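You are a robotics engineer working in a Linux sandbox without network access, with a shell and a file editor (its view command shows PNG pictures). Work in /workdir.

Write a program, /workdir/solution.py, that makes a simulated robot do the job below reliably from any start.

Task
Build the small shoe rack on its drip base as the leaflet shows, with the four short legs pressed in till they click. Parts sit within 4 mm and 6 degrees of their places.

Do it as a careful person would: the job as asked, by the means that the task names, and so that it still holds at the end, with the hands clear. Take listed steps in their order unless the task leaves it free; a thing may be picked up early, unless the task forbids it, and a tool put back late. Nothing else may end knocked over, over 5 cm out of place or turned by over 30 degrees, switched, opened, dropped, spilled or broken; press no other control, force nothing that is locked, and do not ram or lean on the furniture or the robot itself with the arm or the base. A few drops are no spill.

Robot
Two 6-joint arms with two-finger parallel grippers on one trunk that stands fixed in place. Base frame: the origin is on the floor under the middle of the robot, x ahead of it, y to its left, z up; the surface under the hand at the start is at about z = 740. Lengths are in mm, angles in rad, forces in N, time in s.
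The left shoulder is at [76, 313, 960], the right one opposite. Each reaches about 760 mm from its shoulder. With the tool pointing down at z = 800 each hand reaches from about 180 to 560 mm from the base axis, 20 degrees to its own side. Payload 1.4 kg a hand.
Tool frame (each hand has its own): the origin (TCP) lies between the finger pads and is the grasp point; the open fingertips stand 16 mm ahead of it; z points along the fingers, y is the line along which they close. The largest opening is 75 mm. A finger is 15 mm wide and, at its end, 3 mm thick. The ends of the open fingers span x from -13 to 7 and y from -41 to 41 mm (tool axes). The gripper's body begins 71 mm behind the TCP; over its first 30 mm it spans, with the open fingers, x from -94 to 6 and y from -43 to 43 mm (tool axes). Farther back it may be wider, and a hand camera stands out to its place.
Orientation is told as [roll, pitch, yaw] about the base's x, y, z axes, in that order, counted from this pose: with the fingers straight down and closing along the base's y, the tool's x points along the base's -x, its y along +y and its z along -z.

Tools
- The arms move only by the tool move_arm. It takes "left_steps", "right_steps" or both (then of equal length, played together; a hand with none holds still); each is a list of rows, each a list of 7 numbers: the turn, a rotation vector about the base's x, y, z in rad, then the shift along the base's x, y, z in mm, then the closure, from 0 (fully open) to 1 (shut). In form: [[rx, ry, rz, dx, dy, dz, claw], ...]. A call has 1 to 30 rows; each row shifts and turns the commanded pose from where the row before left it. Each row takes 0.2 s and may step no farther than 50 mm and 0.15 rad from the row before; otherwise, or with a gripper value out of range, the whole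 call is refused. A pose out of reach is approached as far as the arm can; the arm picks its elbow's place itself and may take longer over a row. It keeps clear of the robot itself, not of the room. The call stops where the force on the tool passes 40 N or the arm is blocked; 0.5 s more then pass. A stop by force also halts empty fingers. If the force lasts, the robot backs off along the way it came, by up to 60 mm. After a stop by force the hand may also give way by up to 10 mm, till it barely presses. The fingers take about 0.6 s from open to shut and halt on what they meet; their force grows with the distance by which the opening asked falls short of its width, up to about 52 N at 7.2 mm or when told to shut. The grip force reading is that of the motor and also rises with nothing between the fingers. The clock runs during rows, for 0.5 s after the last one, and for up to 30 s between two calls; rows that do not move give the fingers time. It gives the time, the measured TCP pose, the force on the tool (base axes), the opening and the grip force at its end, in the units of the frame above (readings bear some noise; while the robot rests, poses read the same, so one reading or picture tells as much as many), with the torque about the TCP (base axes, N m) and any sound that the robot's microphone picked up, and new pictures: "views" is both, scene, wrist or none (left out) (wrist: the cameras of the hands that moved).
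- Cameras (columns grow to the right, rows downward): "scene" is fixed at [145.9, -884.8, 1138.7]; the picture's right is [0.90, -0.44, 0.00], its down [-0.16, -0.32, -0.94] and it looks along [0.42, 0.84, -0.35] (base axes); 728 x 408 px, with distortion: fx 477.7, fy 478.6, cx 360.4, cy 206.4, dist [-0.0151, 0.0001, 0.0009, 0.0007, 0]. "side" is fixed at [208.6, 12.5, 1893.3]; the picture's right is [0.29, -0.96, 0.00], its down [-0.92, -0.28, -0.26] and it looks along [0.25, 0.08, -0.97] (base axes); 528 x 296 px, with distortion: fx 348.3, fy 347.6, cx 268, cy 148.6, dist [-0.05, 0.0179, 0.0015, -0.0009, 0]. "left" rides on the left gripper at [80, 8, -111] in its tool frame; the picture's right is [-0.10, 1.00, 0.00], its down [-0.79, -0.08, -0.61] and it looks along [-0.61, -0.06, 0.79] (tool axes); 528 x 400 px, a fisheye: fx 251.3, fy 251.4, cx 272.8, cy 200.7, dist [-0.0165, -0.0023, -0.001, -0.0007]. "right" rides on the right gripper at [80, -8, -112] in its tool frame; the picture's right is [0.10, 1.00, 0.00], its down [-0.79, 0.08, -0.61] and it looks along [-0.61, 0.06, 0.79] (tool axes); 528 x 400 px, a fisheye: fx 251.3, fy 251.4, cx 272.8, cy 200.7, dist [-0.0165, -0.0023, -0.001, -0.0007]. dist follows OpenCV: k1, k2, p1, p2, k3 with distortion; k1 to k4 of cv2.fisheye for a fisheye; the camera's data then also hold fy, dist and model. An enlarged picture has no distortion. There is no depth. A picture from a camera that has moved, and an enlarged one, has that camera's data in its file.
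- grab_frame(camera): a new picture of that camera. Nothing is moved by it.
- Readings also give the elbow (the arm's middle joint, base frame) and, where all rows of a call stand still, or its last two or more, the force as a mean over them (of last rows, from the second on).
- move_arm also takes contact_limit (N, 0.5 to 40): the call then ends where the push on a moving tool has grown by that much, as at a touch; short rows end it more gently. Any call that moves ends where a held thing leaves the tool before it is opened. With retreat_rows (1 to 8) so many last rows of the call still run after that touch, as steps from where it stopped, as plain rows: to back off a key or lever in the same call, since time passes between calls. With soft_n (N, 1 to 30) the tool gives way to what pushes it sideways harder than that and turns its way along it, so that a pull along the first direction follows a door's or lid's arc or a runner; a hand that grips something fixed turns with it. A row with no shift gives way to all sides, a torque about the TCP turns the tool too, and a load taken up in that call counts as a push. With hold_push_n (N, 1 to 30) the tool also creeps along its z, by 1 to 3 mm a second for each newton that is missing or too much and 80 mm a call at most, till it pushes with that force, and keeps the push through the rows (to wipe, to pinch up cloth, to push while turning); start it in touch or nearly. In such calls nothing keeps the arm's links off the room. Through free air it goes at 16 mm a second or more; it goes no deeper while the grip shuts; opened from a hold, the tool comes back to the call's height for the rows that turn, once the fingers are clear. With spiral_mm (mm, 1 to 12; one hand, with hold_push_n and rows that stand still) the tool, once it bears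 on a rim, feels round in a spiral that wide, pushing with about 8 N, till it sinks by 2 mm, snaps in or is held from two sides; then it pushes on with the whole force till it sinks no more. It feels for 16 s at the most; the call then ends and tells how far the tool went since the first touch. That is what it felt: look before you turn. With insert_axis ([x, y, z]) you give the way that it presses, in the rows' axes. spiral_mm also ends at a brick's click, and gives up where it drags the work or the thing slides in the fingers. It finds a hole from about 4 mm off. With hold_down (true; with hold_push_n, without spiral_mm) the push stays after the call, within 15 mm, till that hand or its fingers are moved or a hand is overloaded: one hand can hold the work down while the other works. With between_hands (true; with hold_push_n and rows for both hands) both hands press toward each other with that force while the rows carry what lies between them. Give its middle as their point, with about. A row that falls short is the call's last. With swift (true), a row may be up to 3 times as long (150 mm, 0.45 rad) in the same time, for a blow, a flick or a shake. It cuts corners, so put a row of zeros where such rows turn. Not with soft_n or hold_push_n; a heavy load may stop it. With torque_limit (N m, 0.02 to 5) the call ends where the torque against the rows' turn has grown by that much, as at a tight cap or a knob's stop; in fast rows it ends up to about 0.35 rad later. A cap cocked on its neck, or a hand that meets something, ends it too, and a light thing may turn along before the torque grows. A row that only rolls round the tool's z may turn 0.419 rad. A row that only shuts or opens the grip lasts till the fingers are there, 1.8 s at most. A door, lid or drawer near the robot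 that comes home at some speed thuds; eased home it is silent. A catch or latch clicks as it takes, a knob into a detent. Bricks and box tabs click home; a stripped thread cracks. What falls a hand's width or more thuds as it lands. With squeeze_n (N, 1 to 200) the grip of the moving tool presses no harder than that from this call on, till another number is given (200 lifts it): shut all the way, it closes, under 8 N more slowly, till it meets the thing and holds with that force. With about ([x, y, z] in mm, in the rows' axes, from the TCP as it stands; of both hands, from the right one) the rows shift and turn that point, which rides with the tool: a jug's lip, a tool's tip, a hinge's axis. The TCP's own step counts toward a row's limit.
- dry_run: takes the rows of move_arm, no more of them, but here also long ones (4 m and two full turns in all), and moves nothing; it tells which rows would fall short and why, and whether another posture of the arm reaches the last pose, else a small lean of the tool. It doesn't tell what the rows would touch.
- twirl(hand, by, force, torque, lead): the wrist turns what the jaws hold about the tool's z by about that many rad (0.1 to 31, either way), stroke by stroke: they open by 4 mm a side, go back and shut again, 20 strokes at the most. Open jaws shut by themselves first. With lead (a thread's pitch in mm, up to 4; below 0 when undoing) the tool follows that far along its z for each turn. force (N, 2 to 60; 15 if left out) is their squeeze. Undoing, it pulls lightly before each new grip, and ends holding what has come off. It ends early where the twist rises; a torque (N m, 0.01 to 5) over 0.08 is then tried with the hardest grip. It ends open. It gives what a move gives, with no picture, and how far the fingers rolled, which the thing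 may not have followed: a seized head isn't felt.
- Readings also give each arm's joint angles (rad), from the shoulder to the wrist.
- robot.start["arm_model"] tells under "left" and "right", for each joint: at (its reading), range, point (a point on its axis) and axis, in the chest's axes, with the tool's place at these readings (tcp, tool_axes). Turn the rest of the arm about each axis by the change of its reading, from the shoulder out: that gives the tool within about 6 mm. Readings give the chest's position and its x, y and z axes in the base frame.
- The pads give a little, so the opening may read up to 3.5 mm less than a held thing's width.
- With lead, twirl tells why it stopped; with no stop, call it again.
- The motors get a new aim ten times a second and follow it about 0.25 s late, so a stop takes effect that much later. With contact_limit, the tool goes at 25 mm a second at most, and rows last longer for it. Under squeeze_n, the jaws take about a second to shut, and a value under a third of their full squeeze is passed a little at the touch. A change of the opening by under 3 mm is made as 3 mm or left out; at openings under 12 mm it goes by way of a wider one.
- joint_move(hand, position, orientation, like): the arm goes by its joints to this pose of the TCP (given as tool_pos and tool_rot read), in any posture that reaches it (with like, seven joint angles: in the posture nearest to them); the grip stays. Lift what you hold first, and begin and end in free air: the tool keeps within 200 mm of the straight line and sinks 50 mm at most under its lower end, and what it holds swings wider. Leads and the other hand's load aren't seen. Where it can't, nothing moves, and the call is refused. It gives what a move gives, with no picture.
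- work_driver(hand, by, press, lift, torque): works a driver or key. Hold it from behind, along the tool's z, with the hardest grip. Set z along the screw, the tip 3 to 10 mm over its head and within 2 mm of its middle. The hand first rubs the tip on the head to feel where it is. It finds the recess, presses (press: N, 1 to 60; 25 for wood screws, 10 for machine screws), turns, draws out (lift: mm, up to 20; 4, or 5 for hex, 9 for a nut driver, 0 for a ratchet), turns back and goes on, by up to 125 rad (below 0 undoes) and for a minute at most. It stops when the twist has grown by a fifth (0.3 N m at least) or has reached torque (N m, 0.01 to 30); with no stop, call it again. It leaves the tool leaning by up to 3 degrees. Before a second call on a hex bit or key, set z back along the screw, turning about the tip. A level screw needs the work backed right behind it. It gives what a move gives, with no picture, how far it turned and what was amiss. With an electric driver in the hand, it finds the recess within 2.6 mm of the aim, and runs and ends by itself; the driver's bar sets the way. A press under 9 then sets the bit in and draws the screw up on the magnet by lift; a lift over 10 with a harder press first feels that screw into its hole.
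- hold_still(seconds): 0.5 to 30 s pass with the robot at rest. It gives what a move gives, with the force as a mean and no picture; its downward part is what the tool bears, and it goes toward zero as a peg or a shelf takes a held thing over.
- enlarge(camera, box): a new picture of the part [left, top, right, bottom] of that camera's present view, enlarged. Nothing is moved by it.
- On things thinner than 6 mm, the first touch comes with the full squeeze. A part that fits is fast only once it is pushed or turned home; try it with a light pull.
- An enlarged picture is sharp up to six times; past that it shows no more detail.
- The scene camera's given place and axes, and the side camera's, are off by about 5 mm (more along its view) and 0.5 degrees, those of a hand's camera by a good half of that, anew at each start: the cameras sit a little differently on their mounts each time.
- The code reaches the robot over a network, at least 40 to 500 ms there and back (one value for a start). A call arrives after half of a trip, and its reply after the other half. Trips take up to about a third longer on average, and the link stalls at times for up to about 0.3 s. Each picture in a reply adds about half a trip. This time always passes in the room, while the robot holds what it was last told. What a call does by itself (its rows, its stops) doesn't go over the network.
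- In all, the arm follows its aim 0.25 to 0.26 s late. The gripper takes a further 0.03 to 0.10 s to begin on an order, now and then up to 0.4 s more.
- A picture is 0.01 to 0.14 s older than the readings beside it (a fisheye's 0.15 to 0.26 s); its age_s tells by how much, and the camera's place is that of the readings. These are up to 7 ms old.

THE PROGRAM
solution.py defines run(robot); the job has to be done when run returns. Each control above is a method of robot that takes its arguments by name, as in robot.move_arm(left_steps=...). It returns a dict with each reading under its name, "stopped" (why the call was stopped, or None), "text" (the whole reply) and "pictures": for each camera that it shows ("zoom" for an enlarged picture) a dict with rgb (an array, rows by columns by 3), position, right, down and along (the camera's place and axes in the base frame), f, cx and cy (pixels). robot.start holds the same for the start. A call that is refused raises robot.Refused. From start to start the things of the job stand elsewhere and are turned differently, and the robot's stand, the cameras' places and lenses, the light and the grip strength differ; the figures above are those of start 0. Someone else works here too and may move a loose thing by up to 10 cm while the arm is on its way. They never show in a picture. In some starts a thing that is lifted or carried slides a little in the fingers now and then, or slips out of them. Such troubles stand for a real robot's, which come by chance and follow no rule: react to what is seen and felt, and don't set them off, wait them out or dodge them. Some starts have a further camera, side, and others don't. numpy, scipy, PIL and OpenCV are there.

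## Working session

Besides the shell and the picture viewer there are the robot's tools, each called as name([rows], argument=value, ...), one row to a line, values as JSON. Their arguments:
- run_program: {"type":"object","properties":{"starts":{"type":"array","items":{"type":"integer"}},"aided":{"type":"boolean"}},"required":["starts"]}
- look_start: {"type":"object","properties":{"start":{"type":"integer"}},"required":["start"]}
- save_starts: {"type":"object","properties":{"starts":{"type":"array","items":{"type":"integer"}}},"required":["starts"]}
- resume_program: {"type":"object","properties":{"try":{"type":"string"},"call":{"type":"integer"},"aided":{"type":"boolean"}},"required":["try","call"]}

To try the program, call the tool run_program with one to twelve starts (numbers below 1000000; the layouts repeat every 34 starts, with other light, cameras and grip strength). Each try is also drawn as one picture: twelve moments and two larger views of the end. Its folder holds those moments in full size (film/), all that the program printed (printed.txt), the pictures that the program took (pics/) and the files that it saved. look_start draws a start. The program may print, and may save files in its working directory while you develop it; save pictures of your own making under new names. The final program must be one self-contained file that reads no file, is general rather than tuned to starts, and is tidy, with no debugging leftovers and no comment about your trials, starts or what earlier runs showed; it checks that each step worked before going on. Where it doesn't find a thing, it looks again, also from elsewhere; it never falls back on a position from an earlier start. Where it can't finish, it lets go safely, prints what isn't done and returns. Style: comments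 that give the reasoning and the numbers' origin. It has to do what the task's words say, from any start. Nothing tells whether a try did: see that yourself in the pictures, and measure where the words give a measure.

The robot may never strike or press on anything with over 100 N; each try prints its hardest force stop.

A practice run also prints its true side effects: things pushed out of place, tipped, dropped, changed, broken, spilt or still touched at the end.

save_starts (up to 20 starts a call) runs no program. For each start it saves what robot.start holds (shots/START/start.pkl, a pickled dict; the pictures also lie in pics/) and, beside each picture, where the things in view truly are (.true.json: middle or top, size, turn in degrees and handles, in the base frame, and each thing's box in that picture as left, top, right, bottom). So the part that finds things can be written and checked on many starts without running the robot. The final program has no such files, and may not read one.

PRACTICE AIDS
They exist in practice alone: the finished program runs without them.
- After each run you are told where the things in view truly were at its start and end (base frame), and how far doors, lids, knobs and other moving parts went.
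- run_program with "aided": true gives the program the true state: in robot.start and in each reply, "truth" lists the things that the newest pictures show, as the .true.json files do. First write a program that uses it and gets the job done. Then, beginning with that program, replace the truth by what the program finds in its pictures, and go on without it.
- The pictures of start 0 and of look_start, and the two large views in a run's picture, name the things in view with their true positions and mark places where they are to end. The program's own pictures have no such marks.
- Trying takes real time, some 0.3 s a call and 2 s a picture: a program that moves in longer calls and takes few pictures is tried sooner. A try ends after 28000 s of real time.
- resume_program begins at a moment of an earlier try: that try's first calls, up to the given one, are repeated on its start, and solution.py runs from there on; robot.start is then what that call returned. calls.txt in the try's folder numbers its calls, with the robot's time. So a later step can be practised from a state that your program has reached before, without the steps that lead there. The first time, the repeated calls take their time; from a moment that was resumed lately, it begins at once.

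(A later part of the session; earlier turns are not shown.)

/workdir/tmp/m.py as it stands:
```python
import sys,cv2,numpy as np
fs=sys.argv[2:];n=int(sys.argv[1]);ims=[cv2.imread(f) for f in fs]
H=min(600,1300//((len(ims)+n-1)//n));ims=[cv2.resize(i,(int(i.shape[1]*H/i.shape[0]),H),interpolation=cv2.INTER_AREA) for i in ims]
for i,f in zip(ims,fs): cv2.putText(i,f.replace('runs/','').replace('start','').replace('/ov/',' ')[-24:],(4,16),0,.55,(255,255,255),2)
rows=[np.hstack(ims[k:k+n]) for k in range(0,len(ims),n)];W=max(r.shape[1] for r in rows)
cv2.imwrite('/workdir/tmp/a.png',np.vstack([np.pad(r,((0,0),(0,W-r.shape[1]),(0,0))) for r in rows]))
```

View /workdir/tmp/a.png

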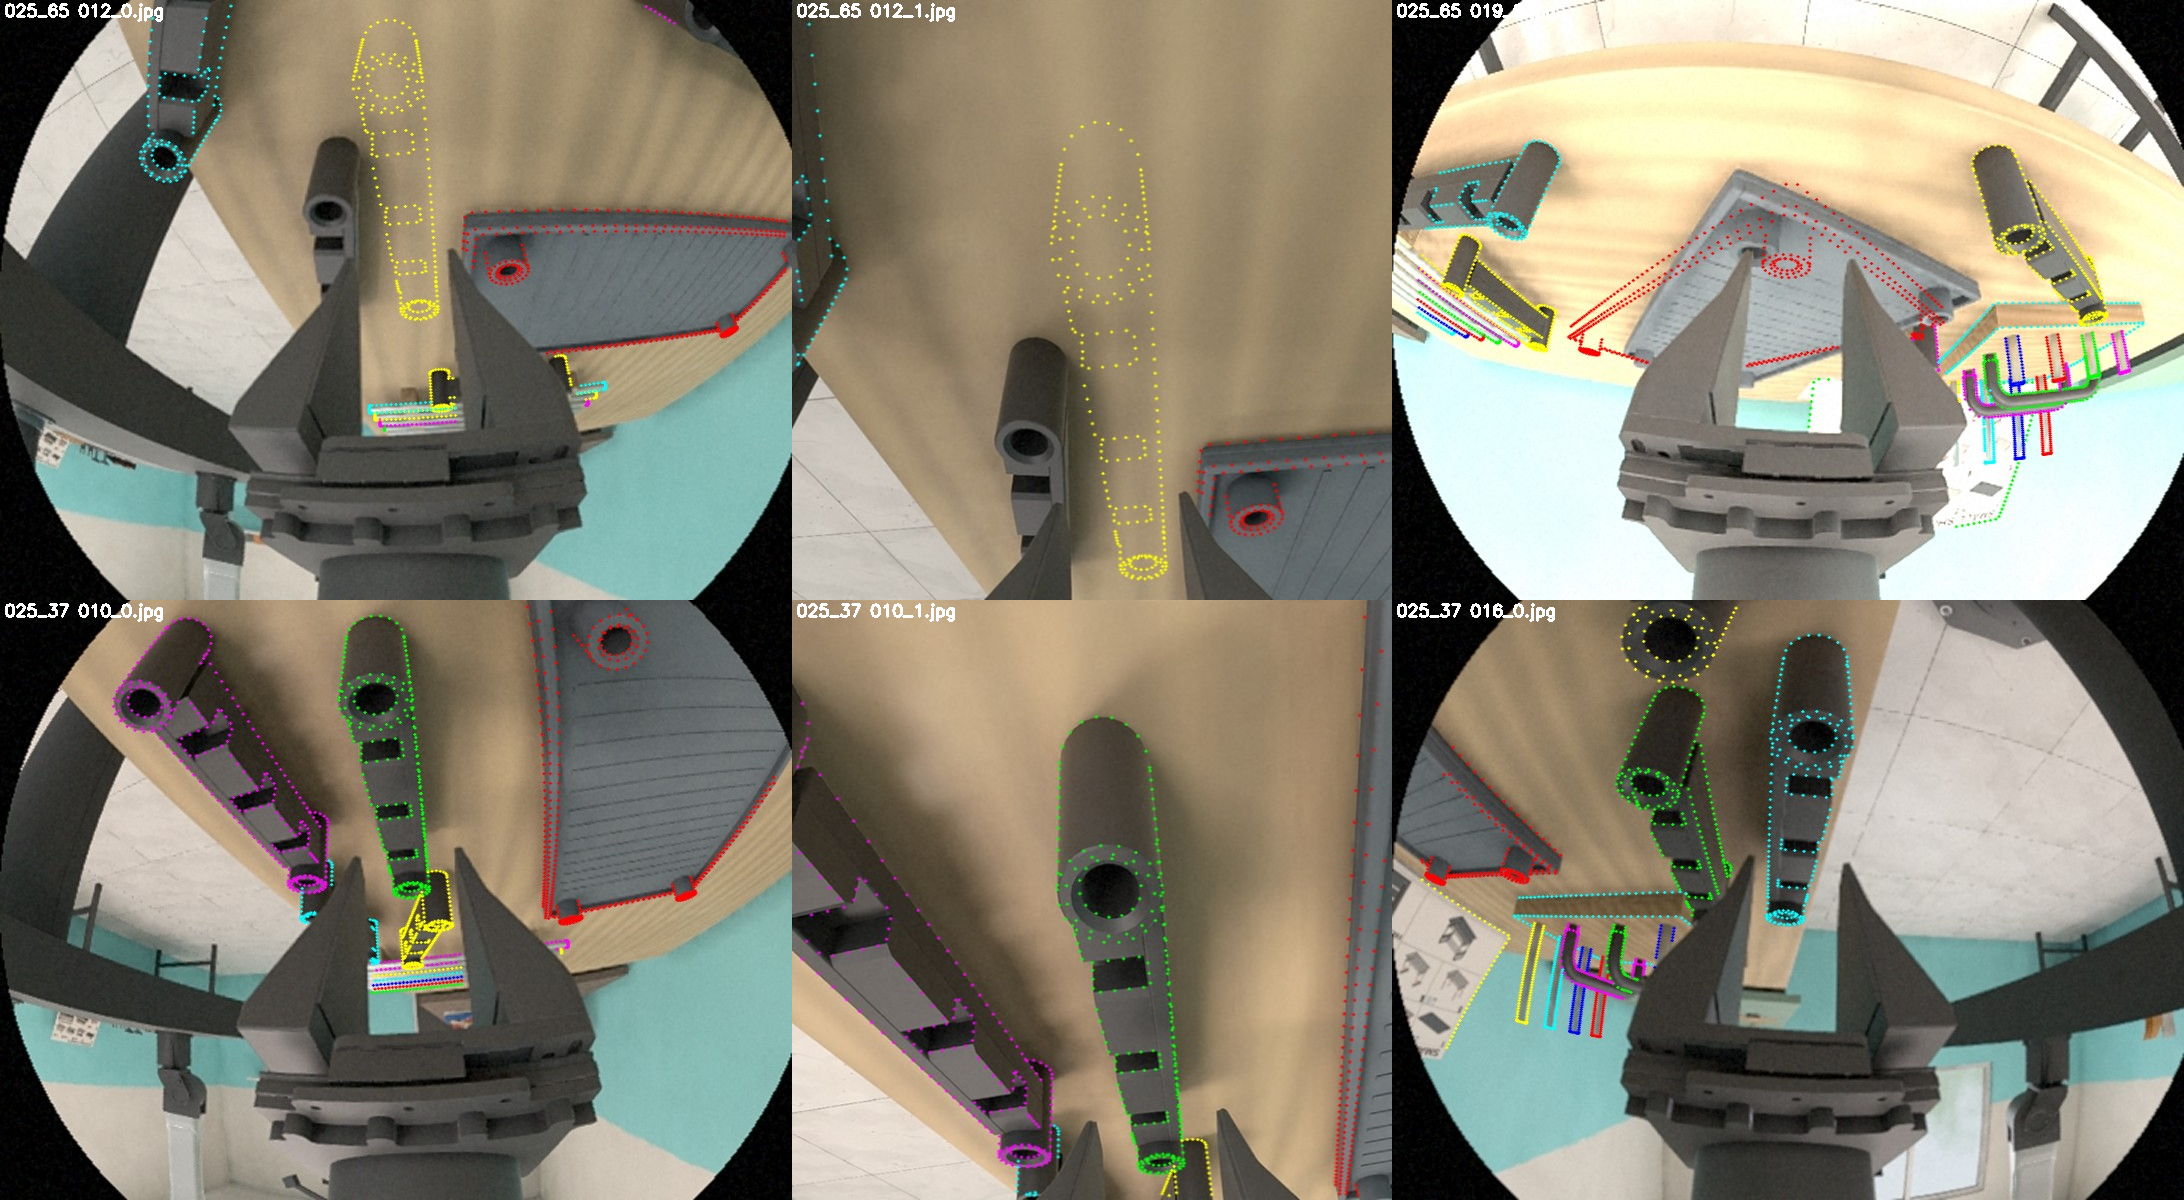

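```bash
cd /workdir; grep -A22 "== drag" runs/025_start65/printed.txt | cut -c1-170 | grep -v "find hand"; grep -A24 "== drag" runs/025_start37/printed.txt | cut -c1-170 | grep -v "find hand"| head -52; echo; grep -E "^==|TROUBLE|PLACED|!!" runs/025_start43/printed.txt | cut -c1-150 | tail -12; tail -30 runs/025_start43/printed.txt | cut -c1-170 | head -29
```

```text
== drag cost 0.8 right [-158.  -73.   34.] z[ 0.38  0.32 -0.87] -> [528.  19.] -41
    [74] open r 38 -> 38.3 [0.4 -0.0 0.5 0.0 0.0 0.2]
    [75] go r [447.9 -99.7 797.8] err [-0.5 1.1 0.5 -0.0 -0.2 0.1] q [0.48 0.54 1.93 0.12 0.09 0.22] t 215.7
      find bar 0.32 [ 453. -182.] 92 hit 36/64 worst 0.55
  [76] look18 x1 r[0.7 0.3 2.0 0.2 0.0 0.1] base:0.81[0.1 -0.2 0.0 0.0 0.0 -0.0] 1.2s
    [77] line r [448.0 -99.9 797.8] err [1.5 1.3 0.9 0.3 -0.3 -0.0] F [-2. -0.  0.] 
    [78] shake r [448.0 -99.9 797.8] err [-1.1 -0.8 -1.2 -0.3 0.3 -0.0] F [-0.  0. -0.] ()
    [79] line r [447.4 -100.3 785.2] err [0.5 1.2 1.5 0.6 -0.1 0.1] F [-1. -1.  1.] 
    [80] line r [448.0 -99.9 773.8] err [0.6 -0.2 1.3 -0.2 -0.1 -0.2] F [ 0. -1.  1.] 
    [81] open r 0 -> 24.1 [-0.3 0.5 -0.1 0.3 0.1 0.1]
    [82] line r [418.8 -58.1 775.0] err [7.8 -5.2 -0.2 -0.4 -1.4 -0.2] F [ 4.  0. -3.] 
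    [83] line r [394.5 -15.6 775.0] err [3.1 -3.4 -0.6 -0.5 -0.9 -1.2] F [ 1. -2. -3.] 
    [84] line r [375.5 27.2 775.0] err [3.1 -9.0 -0.9 -1.3 -0.5 -1.3] F [ 1. -4. -1.] 
    [85] line r [361.7 69.4 775.0] err [1.0 -8.4 -0.2 -1.4 -0.0 -0.6] F [ 0. -9.  2.] 
    [87] open r 38 -> 37.8 [-7.5 6.4 -0.6 0.8 1.0 1.1]
    [88] line r [340.0 67.6 802.4] err [-8.9 11.9 0.3 1.4 1.1 1.7] F [ 1.  3. -0.] 
      find base 0.51 [537.  50.] -27 hit 104/139 worst 0.75
      find base 0.38 [465.  88.] -27 hit -1/184 worst -0.00
      find base 0.36 [537.  50.] -28 hit 103/139 worst 0.74
      find base 0.35 [527.  55.] -27 hit 35/156 worst 0.23
      find base 0.35 [521.  57.] -26 hit -19/170 worst -0.11
== drag cost 0.8 left [158.  73.  34.] z[-0.38 -0.32 -0.87] -> [641. -43.] 99
    [65] open l 38 -> 38.1 [-1.1 -0.0 -0.5 -0.2 -0.0 0.2]
    [66] go l [604.1 127.0 805.8] err [0.1 -0.2 1.8 0.1 -0.1 -0.2] q [-0.29  1.06  0.94  0.65 -0.2  -0.34] t 202.1
      find bar 0.54 [459.  22.] -14 hit 8/105 worst 0.07
      find bar 0.5 [465.  75.] 172 hit 15/69 worst 0.22
      find bar 0.48 [457. -31.] 178 hit 13/70 worst 0.19
      find bar 0.35 [452.   0.] -16 hit 5/76 worst 0.06
      find bar 0.34 [470. 111.] 1 hit 6/68 worst 0.09
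      find bar 0.58 [ 449. -126.] 170 hit 7/52 worst 0.14
      find bar 0.56 [452. -93.] 173 hit -5/59 worst -0.08
      find bar 0.55 [ 442. -167.] 170 hit 11/45 worst 0.24
      find bar 0.53 [ 436. -202.] 171 hit 7/39 worst 0.19
      find bar 0.52 [451. -64.] -3 hit 6/68 worst 0.09
      find bar 0.5 [ 433. -232.] 172 hit 3/34 worst 0.08
  [67] look17 x1 l[1.6 2.2 1.0 0.2 0.3 -0.1] base:0.77[-0.1 0.4 0.0 0.0 0.0 -0.1] 1.9s
    [68] line l [587.1 141.6 782.7] err [-3.3 0.9 -6.0 0.3 0.9 0.2] F [ 2. -1. -1.] 
    [69] shake l [587.1 141.6 782.7] err [-0.6 0.9 -0.8 -0.1 0.2 0.2] F [ 3. -1. -0.] ()
    [70] line l [595.2 134.7 777.9] err [1.5 -0.2 3.9 -0.1 -0.7 0.0] F [-3.  1. -0.] 
    [71] line l [603.8 126.9 773.8] err [1.3 -0.2 1.5 0.1 -0.4 0.1] F [-4.  1.  0.] 
    [72] shake l [603.8 126.9 773.8] err [0.2 -0.5 -2.4 -0.1 -0.0 -0.0] F [ 0. -1.  0.] ()
    [73] open l 0 -> 24.2 [0.0 -0.3 -0.0 0.1 -0.1 -0.1]
    [74] line l [589.6 120.3 771.4] err [6.4 3.5 0.6 -0.3 -1.0 0.8] F [ 5.  0. -1.] 
    [75] line l [574.6 114.0 771.4] err [8.0 4.6 0.2 -0.2 -1.1 2.0] F [4. 0. 1.] 
    [76] line l [559.6 107.8 771.4] err [4.1 4.3 0.2 0.3 -0.7 1.5] F [ 4.  0. -1.] 
--
== drag cost 0.7 left [159.  74.  33.] z[-0.49 -0.41 -0.77] -> [640. -26.] 97
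    [83] open l 38 -> 37.8 [0.0 0.0 0.0 0.0 0.0 0.0]
    [84] go l [535.9 109.5 795.4] err [-6.7 -3.4 -0.1 0.2 1.2 -1.1] q [-0.37  0.71  1.74  0.02 -0.14 -0.12] t 242.3
      find bar 0.38 [409.  29.] 172 hit 13/74 worst 0.18
      find bar 0.35 [400. -62.] -4 hit 20/68 worst 0.30
      find bar 0.32 [450. -25.] -10 hit 15/67 worst 0.23
      find bar 0.31 [454.  75.] 0 hit 71/125 worst 0.57
      find bar 0.31 [403. -17.] -4 hit 19/81 worst 0.23
      find bar 0.3 [418.  78.] -2 hit -15/70 worst -0.21
  [85] look18 x2 l[0.1 0.4 0.9 0.1 0.0 -0.1] base:0.72[0.1 -0.4 0.0 0.0 0.0 0.1] 1.8s
    [86] line l [536.1 109.5 795.4] err [-3.4 -2.0 0.4 0.2 0.6 -0.7] F [-0. -1.  2.] 
    [87] shake l [536.1 109.5 795.4] err [-0.2 -2.9 -0.7 -0.2 -0.0 -0.5] F [-1.  0.  0.] ()
    [88] shake l [536.1 109.5 795.4] err [-0.4 2.0 -1.0 0.3 0.1 0.1] F [ 0. -0. -0.] ()
    [89] line l [539.3 108.3 783.6] err [-0.5 0.2 1.6 -0.1 0.1 0.2] F [-1.  1.  1.] 
    [90] line l [543.0 105.0 772.9] err [-0.0 -0.6 1.1 0.1 0.2 0.1] F [-2.  0.  1.] 
    [91] open l 0 -> 24.2 [0.3 0.5 0.1 0.1 -0.1 -0.0]
    [92] line l [543.8 109.8 774.1] err [0.1 -2.4 -0.0 -0.2 -0.1 1.1] F [-2. -2.  0.] 
    [93] line l [544.8 114.5 774.1] err [1.0 -0.8 -0.1 -0.4 -0.2 0.5] F [ 1. -0. -0.] 
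    [94] line l [546.1 118.9 774.1] err [0.6 -1.6 -0.1 -0.2 0.1 0.0] F [ 1. -3. -0.] 
    [95] line l [547.5 123.1 774.1] err [-0.9 -2.2 -0.3 -0.4 -0.2 -0.4] F [-1. -3.  0.] 
    [97] open l 38 -> 37.6 [-1.5 2.1 -1.6 0.5 0.3 -0.6]
    [98] line l [545.5 122.5 796.8] err [-1.2 3.0 -2.0 0.6 0.2 -0.7] F [ 1. -1. -2.] 
      find base 0.54 [657. -17.] -76 hit 118/168 worst 0.70

    * PLACED post 0.91 [-0.2  0.3  0.3]
== post cost 2.2 left [  0.   0. 110.] z[ 0.98  0.   -0.17] 
    * PLACED post 0.86 [-0.  -0.1  1.6]
== post cost 0.8 left [ 0.  0. 94.] z[ 0.77  0.   -0.64] 
    * PLACED post 0.85 [0.1 0.7 0.2]
== post cost 0.8 left [ 0.  0. 94.] z[ 0.77  0.   -0.64] 
    * PLACED post 0.83 [-0.  -0.4  0.9]
== restage bar cost 1.6 right [ 0.  0. 27.] z[ 0.    0.64 -0.77] -> [400. 175.] -60
== bar cost 1.0 left [ 0.  0. 27.] z[ 0.    0.64 -0.77] 
TROUBLE the bar stands elsewhere than it seemed
== bar cost 5.5 left [ 0.  0. 27.] z[ 0.    0.64 -0.77] 
    * PLACED bar 0.75 [-0.8 -0.1 -0.8] [ 0.3 -0.1 -0.2]
    [553] open l 36 -> 35.2 [0.0 -0.1 0.2 0.0 -0.0 0.0]
    [554] line l [573.2 175.1 987.3] err [1.5 0.9 1.4 -0.1 -0.6 -0.1] F [-0. -0. -2.] 
      find hand fit [575. 175.] 178 hit 257/411 worst 0.00
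      find hand fit [572.  43.] -96 hit 164/435 worst 0.00
  [557] look73 x3 l[-0.2 -1.3 -0.8 0.1 0.1 -0.1] r[0.3 -0.1 -1.0 0.0 -0.2 -0.0] post:-1.00[0.2 0.2 -0.0 -0.0 -0.3 -0.1] post:0.85[-0.0 0.8 0.2 0.2 0.3 -0.1] bar:0.75[-0.2
    * PLACED bar 0.75 [-0.8 -0.1 -0.8] [ 0.3 -0.1 -0.2]
CHECKPOINT call 557 t 1351.1 pics 126 cpu 177
Traceback (most recent call last):
  File "solution.py", line 8, in run
    job.build();job.finish();msg='DONE'
    ~~~~~~~~~^^
  File "/workdir/src/g_job.py", line 456, in build
    self.next_step()
    ~~~~~~~~~~~~~~^^
  File "/workdir/dev/hooks.py", line 19, in <lambda>
    f=getattr(cls,name);setattr(cls,name,lambda self,*a,**k:g(f,self,*a,**k))
                                                            ~^^^^^^^^^^^^^^^
  File "/workdir/dev/hooks.py", line 92, in _
    checkpoint(self);return f(self,*a,**k)
                            ~^^^^^^^^^^^^^
  File "/workdir/src/g_job.py", line 444, in next_step
    self.fill(self.empty_slots()[0])
    ~~~~~~~~~^^^^^^^^^^^^^^^^^^^^^^^
  File "/workdir/src/g_job.py", line 306, in fill
    arm = self.fetch(slot)
  File "/workdir/src/g_job.py", line 286, in fetch
    if min(p[0] for p in plans) > 6 and kind != "bar":
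       ~~~^^^^^^^^^^^^^^^^^^^^^
ValueError: min() iterable argument is empty
```

```bash
cd /workdir; grep -E "TROUBLE|PLACED|!! [^h]|cost [3-9]" runs/025_start40/printed.txt | cut -c1-150; echo; grep -E "lead|find bar" runs/025_start49/printed.txt | cut -c1-120 | grep -E "lead|\[ ?(34|35|33)[0-9]\. +(-1[45]|[67])[0-9]\.|\[ ?2[67][0-9]\." | head -40
```

```text
    * PLACED bar 0.65 [ 0.1 -0.8  0.6] [ 0.2 -0.8 -0.2]
    * PLACED bar 0.56 [0.1 0.5 0.5] [-0.4  0.5  0.5]
    * PLACED rod 0.69 [ 0.  -0.5  0.1] [ 0.  -0.5  0.2]
    * PLACED rod 0.52 [-0.3  1.  -0.7] [1.2 1.  1.4]
    * PLACED rod 0.54 [-0.1  0.3  1.6] [-0.4  0.2 -3.1]
    * PLACED post 0.88 [-0.6 -0.7  1.4]
    * PLACED post 0.82 [-0.2 -0.1  0.7]
    * PLACED post 0.86 [-0.   0.2  1.1]
    * PLACED post 0.76 [-0.6 -0.7  0. ]
TROUBLE the bar stands elsewhere than it seemed
    * PLACED bar 0.72 [ 0.3 -0.1  0.7] [-0.  -0.1 -0. ]
TROUBLE the bar isn't where it was
== bar cost 6.4 right [  0. -20.  27.] z[ 0.    0.77 -0.64] 
    * PLACED bar 0.74 [-0.8  0.2  0.6] [-0.2  0.2  0.8]
    * PLACED rod 0.84 [-0.1  0.3 -0.1] [0.4 0.3 0.6]
    * PLACED rod 0.71 [-0.1 -2.4 -0.4] [-0.1 -2.4  0.5]
    * PLACED rod 0.80 [-0.6 -1.3 -1. ] [-0.3 -1.4  0.3]
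    * PLACED handle 0.83 [-0.7  0.2 -0.8] [ 0.1  0.2 -1.6]
    * PLACED handle 0.87 [ 0.  -1.4  0.1] [-0.  -1.4  0.1]

      find bar 0.99 [350.  65.] 171 hit 69/88 worst 0.79
      find bar 0.87 [ 342. -156.] -174 hit 50/69 worst 0.72
      find bar 0.69 [ 343. -158.] -175 hit 44/69 worst 0.64
      find bar 0.6 [ 266. -166.] -177 hit 31/40 worst 0.77
      find bar 0.92 [ 342. -153.] -174 hit 69/107 worst 0.65
      find bar 0.88 [350.  67.] -9 hit 71/97 worst 0.73
  lead bar [350.  65.] 171
      find bar 0.79 [352.  66.] -9 hit 46/70 worst 0.65
      find bar 0.56 [352.  71.] 172 hit 43/69 worst 0.63
      find bar face [351.  65.] 171 hit 35/47 worst 0.00
      find bar confirm [351.  65.] 171 hit 150/205 worst 0.00
      find bar 0.75 [279.  90.] 164 hit 38/61 worst 0.62
      find bar 0.73 [ 343. -154.] 5 hit 40/54 worst 0.74
      find bar 0.55 [351.  69.] 171 hit 46/66 worst 0.70
      find bar 0.55 [ 343. -152.] 7 hit 37/54 worst 0.68
  lead rest [ 530. -433.] 102
  lead holder [468. 330.] -8
  lead bar [ 342. -156.] -174
      find bar 0.9 [ 342. -153.] -174 hit 62/102 worst 0.61
      find bar 0.55 [ 343. -153.] -174 hit 61/102 worst 0.60
      find bar face [ 343. -153.] 6 hit -26/-10 worst 0.00
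      find bar confirm [ 343. -153.] 6 hit 120/260 worst 0.00
      find bar 0.88 [ 342. -153.] -174 hit 62/102 worst 0.61
      find bar 0.74 [ 266. -164.] 3 hit 57/92 worst 0.62
      find bar 0.62 [ 265. -148.] 4 hit 27/90 worst 0.30
      find bar 0.57 [277.  68.] 164 hit 8/37 worst 0.22
      find bar 0.55 [ 342. -154.] -174 hit 61/102 worst 0.60
  lead bar [ 266. -164.] 3
      find bar 0.85 [ 266. -164.] 2 hit 53/75 worst 0.70
      find bar 0.58 [ 266. -163.] 3 hit 51/76 worst 0.68
      find bar 0.51 [ 267. -192.] 173 hit -5/77 worst -0.07
      find bar face [ 267. -165.] -177 hit 20/29 worst 0.00
      find bar confirm [ 267. -165.] -177 hit 136/214 worst 0.00
      find bar 0.91 [ 343. -154.] -174 hit 46/82 worst 0.55
      find bar 0.63 [278.  90.] 162 hit 24/36 worst 0.66
      find bar 0.6 [263.  41.] 163 hit -1/61 worst -0.02
      find bar 0.57 [ 266. -165.] -177 hit 55/73 worst 0.75
      find bar 0.48 [ 343. -154.] 5 hit 49/80 worst 0.61
  lead bar [279.  90.] 164
      find bar 0.95 [277.  89.] 164 hit 53/79 worst 0.66
```

```bash
cd /workdir; grep -B16 -A6 "TROUBLE the bar stands" runs/025_start43/printed.txt | cut -c1-200; grep -B8 -A3 "TROUBLE the bar stands" runs/025_start40/printed.txt | cut -c1-200;  grep -A22 "== drag" runs/025_start65/printed.txt | tail -3;  grep -B2 -A1 "look19" runs/025_start65/printed.txt | cut -c1-200
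```

```text
    [519] open r 36 -> 35.2 [0.4 0.1 0.3 0.1 -0.1 -0.1]
    [520] line r [400.4 174.2 802.5] err [0.3 1.9 -2.7 -0.1 0.1 0.1] F [ 1.  1. -1.] 
      find hand fit [401. 176.] -150 hit 291/410 worst 0.00
  [521] look70 x1 r[0.2 -0.5 -1.2 -0.0 0.0 -0.1] bar:0.79[0.9 0.4 0.0 0.0 0.0 0.0] base:0.72[0.3 0.0 0.0 0.0 0.0 -0.0] 0.7s
== bar cost 1.0 left [ 0.  0. 27.] z[ 0.    0.64 -0.77] 
    [524] open l 36 -> 35.5 [-2.0 0.2 -0.8 -0.0 0.2 0.3]
    [525] go l [400.0 174.8 815.0] err [-1.2 2.9 -0.5 0.2 0.6 0.2] q [-0.53  0.34  2.21  0.2   0.59  0.89] t 1287.7
      find hand wide [400. 178.] -150 hit 128/426 worst 0.30
      find bar 0.67 [389. 244.] 121 hit 82/117 worst 0.70
      find bar 0.49 [354. 219.] 125 hit -4/121 worst -0.03
      find bar 0.38 [418. 278.] 137 hit -4/88 worst -0.04
      find bar 0.34 [330. 203.] 150 hit -25/75 worst -0.33
      find bar 0.33 [398. 236.] 107 hit 9/116 worst 0.08
      find bar 0.32 [314. 179.] 137 hit -16/88 worst -0.18
      find bar face [388. 245.] -60 hit 5/18 worst 0.00
      find hand fit [400. 178.] -150 hit 299/401 worst 0.00
TROUBLE the bar stands elsewhere than it seemed
CHECKPOINT call 529 t 1293.9 pics 118 cpu 169
== bar cost 5.5 left [ 0.  0. 27.] z[ 0.    0.64 -0.77] 
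    [529] open l 36 -> 35.5 [0.0 0.0 0.0 0.0 0.0 0.0]
    [530] go l [389.2 244.1 807.0] err [0.6 0.1 0.3 0.1 0.2 -0.0] q [-0.34  0.24  2.41 -0.01  0.53  0.7 ] t 1296.8
      find hand fit [390. 244.] -150 hit 285/359 worst 0.00
  [531] look71 x3 l[-0.2 -0.3 0.2 -0.1 0.1 -0.1] bar:0.82[-0.1 0.3 0.0 0.0 0.0 -0.1] base:0.84[-0.1 -0.0 0.0 0.0 0.0 -0.0] 0.8s
      find hand wide [ 381. -181.] 88 hit 67/349 worst 0.17
      find bar 0.85 [ 408. -155.] -5 hit 64/100 worst 0.65
      find bar 0.81 [ 406. -192.] 176 hit 29/138 worst 0.21
      find bar 0.63 [ 404. -259.] -178 hit 3/73 worst 0.05
      find bar 0.59 [ 408. -155.] -5 hit 63/100 worst 0.63
      find bar 0.46 [ 412. -119.] -6 hit 18/85 worst 0.22
      find bar 0.39 [ 411. -291.] 7 hit 7/68 worst 0.10
      find hand fit [ 380. -181.] 88 hit 202/303 worst 0.00
TROUBLE the bar stands elsewhere than it seemed
CHECKPOINT call 470 t 1105.0 pics 110 cpu 140
== restage bar cost 1.6 left [ 0.  0. 27.] z[ 0.   -0.34 -0.94] -> [364. 100.] 135
    [470] open l 36 -> 35.5 [0.0 0.0 0.0 0.0 0.0 0.0]
      find base 0.36 [537.  50.] -28 hit 103/139 worst 0.74
      find base 0.35 [527.  55.] -27 hit 35/156 worst 0.23
      find base 0.35 [521.  57.] -26 hit -19/170 worst -0.11
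      find base 0.35 [534.  86.] 33 hit -39/134 worst -0.29
      find hand fit [333.  80.] -180 hit 311/596 worst 0.00
  [89] look19 x1 r[1.5 0.1 -0.9 -0.0 -0.1 -0.1] base:-0.18[-1.7 12.9 0.0 0.0 0.0 -1.8] 2.9s
CHECKPOINT call 89 t 245.2 pics 26 cpu 63
```

View /workdir/runs/025_start43/film.png

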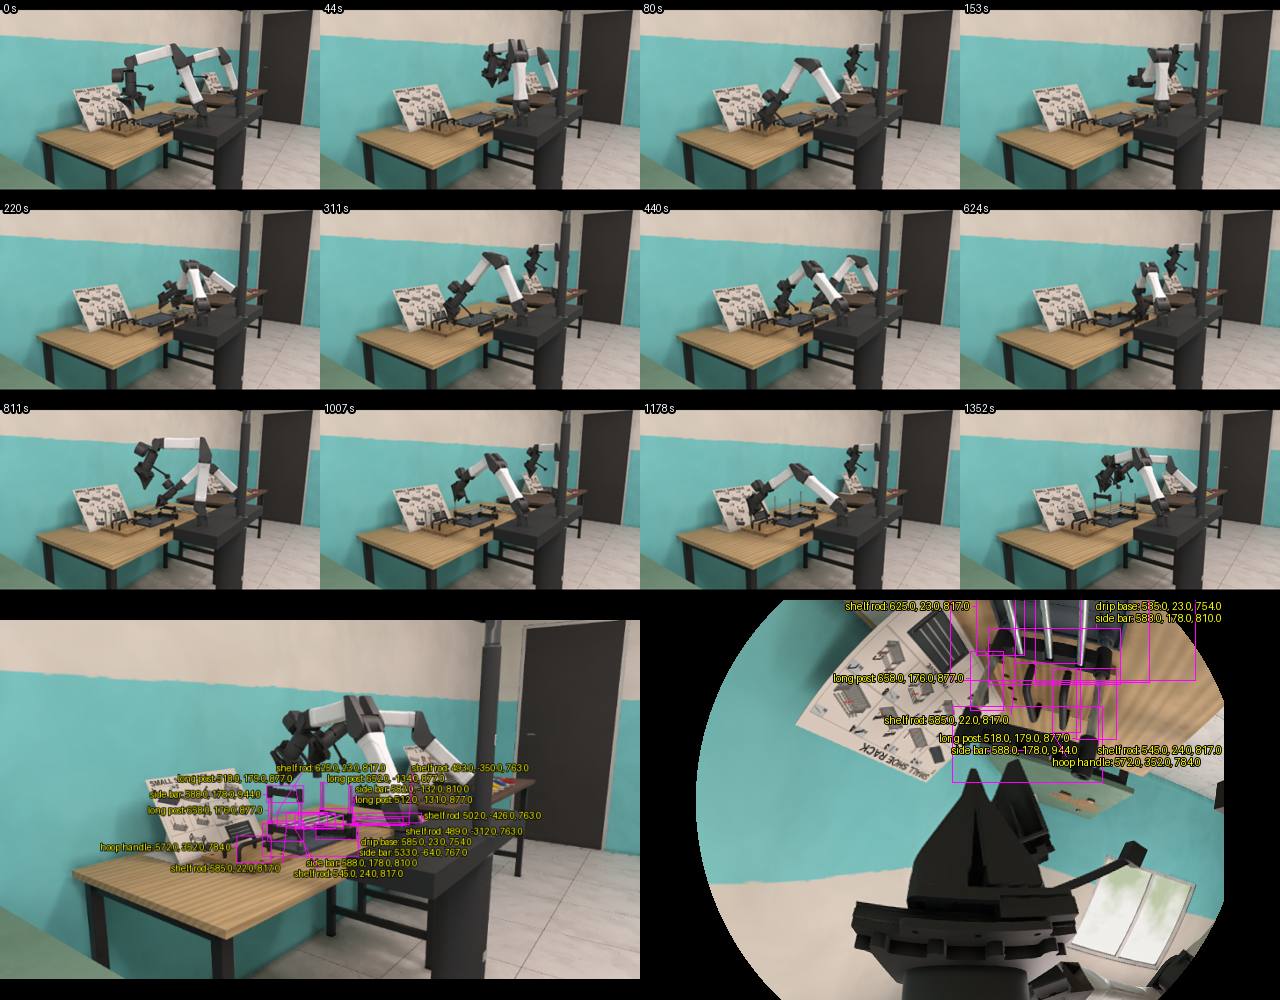

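```bash
cd /workdir; grep -E "^==|TROUBLE|PLACED|!! [^h]" runs/025_start43/printed.txt | cut -c1-150 | head -24; grep -B30 -A6 -m1 "TROUBLE" runs/025_start43/printed.txt | grep -v "find hand" | cut -c1-220 | tail -30
```

```text
== leg cost 0.8 left [ 0.  0. 42.] z[ 0.64  0.   -0.77] 
== leg cost 5.6 left [ 0.  0. 51.] z[ 0.64  0.   -0.77] HANDOVER [ 420.    0. 1060.] z[ 0.87 -0.5  -0.  ] [ 0.  0. 51.] z[ 0.77  0.   -0.64]
== leg cost 0.8 left [ 0.  0. 42.] z[ 0.64  0.   -0.77] 
== leg cost 0.8 left [ 0.  0. 42.] z[ 0.64  0.   -0.77] 
== bar cost 0.8 left [ 0.  0. 27.] z[ 0.    0.5  -0.87] 
    * PLACED bar 0.75 [0.1 0.3 1. ] [0.4 0.3 0.3]
== bar cost 1.4 right [  0. -20.  27.] z[ 0.   -0.5  -0.87] 
   [188] !! stopped in row 24 (right hand): the held thing left the tool; the commanded pose is now the measured one
TROUBLE the right arm was stopped: stopped in row 24 (right hand): the held thing left the tool; the commanded pose is now the measured one
TROUBLE the bar can't be found
== restage bar cost 1.5 left [ 0.  0. 27.] z[ 0.   -0.5  -0.87] -> [ 400. -150.] 60
== bar cost 0.9 right [ 0.  0. 27.] z[ 0.   -0.5  -0.87] 
    * PLACED bar 0.78 [ 0.2 -0.5  0.3] [ 0.5 -0.5 -0.5]
== rod cost 0.8 right [-0. -1.  3.] z[ 0.    0.34 -0.94] 
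    * PLACED rod 0.66 [-0.   0.8 -0.2] [ 0.3  0.8 -0. ]
== rod cost 0.8 right [-0. -1.  3.] z[ 0.    0.5  -0.87] 
    * PLACED rod 0.77 [ 0.3 -0.8 -0.4] [ 0.8 -0.8  0. ]
== rod cost 0.8 right [-0. -1.  3.] z[ 0.    0.5  -0.87] 
    * PLACED rod 0.66 [-0.6  0.3 -1.1] [ 0.2  0.3 -0.2]
== post cost 0.8 left [ 0.  0. 94.] z[ 0.77  0.   -0.64] 
    * PLACED post 0.91 [-0.2  0.3  0.3]
== post cost 2.2 left [  0.   0. 110.] z[ 0.98  0.   -0.17] 
    * PLACED post 0.86 [-0.  -0.1  1.6]
== post cost 0.8 left [ 0.  0. 94.] z[ 0.77  0.   -0.64] 
    [165] shake l [583.5 175.3 843.4] err [1.9 -0.4 -0.8 -0.2 -0.4 0.1] F [ 3. -1. -1.] ()
    [166] shake l [583.5 175.3 843.4] err [-1.4 1.0 -2.4 0.3 0.4 -0.0] F [ 1. -1. -1.] ()
    [167] line l [583.5 175.3 826.4] err [0.7 -1.3 7.5 0.0 -0.4 -0.1] F [0. 1. 3.] 
    [168] shake l [583.5 175.3 830.9] err [0.0 0.1 -8.0 -0.0 0.3 0.0] F [ 1. -0. -0.] ((0, 0, -3),)
    [169] shake l [583.5 175.3 819.8] err [-0.4 -1.3 -3.5 -0.2 -0.1 0.1] F [1. 1. 3.] ((0, 0, -5),)
    [170] shake l [583.5 175.3 815.4] err [-0.3 -1.5 -0.6 -0.2 -0.3 0.0] F [-2.  0.  5.] ((0, 0, -7),)
    * in [ 1.6 -0.1 -0.9] [ 1.6 -0.1 -0.3]
    [172] open l 36 -> 35.5 [-0.2 0.3 0.4 -0.1 0.2 -0.1]
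    [173] line l [563.1 175.3 852.0] err [2.7 -2.1 4.6 -0.2 -0.6 -0.3] F [ 3. -1. -0.] 
  [176] look20 x3 l[-0.4 -0.3 -1.6 0.0 0.2 -0.0] r[0.0 0.3 -0.1 0.2 0.2 -0.1] leg:-1.00[0.2 -0.1 0.0 0.0 0.1 -0.0] leg:-1.00[0.2 -0.1 -0.0 0.2 -0.1 -0.0] bar:0.75[0.1 0.5 0.7 -0.3 -0.0 0.0] base:0.78[0.2 -0.0 0.0 0.0 0.0
    * PLACED bar 0.75 [0.1 0.3 1. ] [0.4 0.3 0.3]
CHECKPOINT call 176 t 443.5 pics 36 cpu 58
== bar cost 1.4 right [  0. -20.  27.] z[ 0.   -0.5  -0.87] 
    [178] open r 36 -> 36.0 [-1.6 -0.4 -2.4 -0.5 -0.1 0.3]
    [179] go r [383.2 181.4 813.4] err [1.3 0.4 1.9 0.4 -0.2 0.2] q [0.95 1.12 0.79 0.72 0.27 0.53] t 455.4
  [180] look21 x1 r[1.6 -0.4 -1.8 -0.4 -0.1 -0.0] bar:0.62[0.4 0.9 0.0 0.0 0.0 -0.2] base:0.73[0.0 -0.0 0.0 0.0 0.0 -0.0] 1.0s
    [181] line r [382.9 182.6 805.6] err [-0.0 0.3 -1.4 -0.1 0.2 0.1] F [-0. -0.  1.] 
    [182] line r [383.1 187.9 785.6] err [0.1 0.9 0.7 -0.1 -0.3 -0.1] F [-1. -3.  0.] 
    [183] line r [383.3 192.9 767.0] err [2.2 2.9 0.8 0.6 -0.3 -0.0] F [-2. -3.  0.] 
    [184] shake r [383.3 192.9 767.0] err [-1.1 -1.8 -1.9 -0.4 0.6 0.2] F [-1. -2.  0.] ()
    [185] shake r [383.3 192.9 767.0] err [-1.6 -2.7 -6.7 -0.4 0.2 -0.0] F [1. 1. 0.] ()
    [186] open r 0 -> 21.2 [-0.2 0.2 0.2 -0.0 -0.0 0.0]
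    [187] line r [381.5 190.4 796.5] err [0.4 1.4 1.8 0.1 -0.1 0.1] F [-2. -1. -1.] 
   [188] !! stopped in row 24 (right hand): the held thing left the tool; the commanded pose is now the measured one
TROUBLE the right arm was stopped: stopped in row 24 (right hand): the held thing left the tool; the commanded pose is now the measured one
    [191] line r [581.9 -74.4 919.0] err [0.5 -0.8 0.9 0.1 -0.4 -0.1] F [-6. -2. -0.] 
    [192] open l 0 -> 0.0 [1.0 0.6 -0.2 0.0 -0.1 -0.1]
    [194] go l [371.0 53.6 921.1] err [1.4 1.3 -4.4 -0.4 0.3 -0.2] q [-1.05  0.5   1.76  0.86  0.76 -1.57] t 492.8
  [195] scout22 l [-0.4 -1.9 -1.4 -0.2 -0.4 -0.3] known ['base', 'holder', 'leaflet', 'bar', 'bar', 'rest'] cpu 61
      find bar 0.55 [335. 227.] -178 hit 70/87 worst 0.80
```

```bash
cd /workdir; grep -B5 -A8 -m1 "left the tool" runs/025_start59/printed.txt | cut -c1-200; R=runs/025_start; ls ${R}59/film ${R}59/ov | tr '\n' ' ' | cut -c1-300; python3 tmp/m.py 3 ${R}59/ov/018_0.jpg ${R}59/ov/020_0.jpg ${R}59/ov/020_1.jpg ${R}59/ov/022_0.jpg ${R}43/ov/022_0.jpg ${R}43/ov/023_0.jpg
```

```text
    [89] shake l [375.9 343.6 836.0] err [0.4 -1.1 1.0 -0.1 -0.3 -0.2] F [-3. -0.  0.] ()
    [90] line l [376.2 343.1 812.5] err [-1.0 0.8 -1.8 -0.1 0.3 0.1] F [0. 0. 1.] 
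    [91] line l [375.9 343.6 788.0] err [-0.1 0.3 -0.5 0.0 0.4 0.2] F [-0.  0.  1.] 
    [92] open l 0 -> 10.5 [-0.5 0.4 -0.7 -0.1 -0.3 -0.1]
    [93] line l [375.3 344.3 820.7] err [1.6 0.1 0.5 0.1 -0.6 0.1] F [ 1.  1. -1.] 
   [94] !! stopped in row 16 (left hand): the held thing left the tool; the commanded pose is now the measured one
TROUBLE the left arm was stopped: stopped in row 16 (left hand): the held thing left the tool; the commanded pose is now the measured one
    [96] line l [374.6 163.2 879.8] err [0.0 -0.7 -0.5 0.1 -0.0 -0.2] F [-1.  0. -1.] 
CHECKPOINT call 97 t 239.7 pics 29 cpu 44
== leg cost 1.4 left [ 0.  0. 42.] z[ 0.5   0.   -0.87] 
    [98] open l 26 -> 25.9 [0.6 -0.0 1.3 -0.2 -0.2 0.0]
    [99] go l [375.0 162.9 881.0] err [-0.2 -0.5 0.9 -0.2 0.1 -0.2] q [-0.45  0.05  2.21  0.3   0.04  0.1 ] t 243.5
      find bar 0.55 [283. 115.] -6 hit 39/73 worst 0.53
      find bar 0.39 [272.  47.] -13 hit -2/95 worst -0.02
runs/025_start59/film: 00_0s.png 01_32s.png 02_52s.png 03_82s.png 04_112s.png 05_144s.png 06_176s.png 07_224s.png 08_282s.png 09_354s.png 10_429s.png 11_520s.png  runs/025_start59/ov: 001.pkl 001_0.jpg 002.pkl 002_0.jpg 003.pkl 003_0.jpg 004.pkl 004_0.jpg 005.pkl 005_0.jpg 005_1.jpg 006.pkl 006_0.jp
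```

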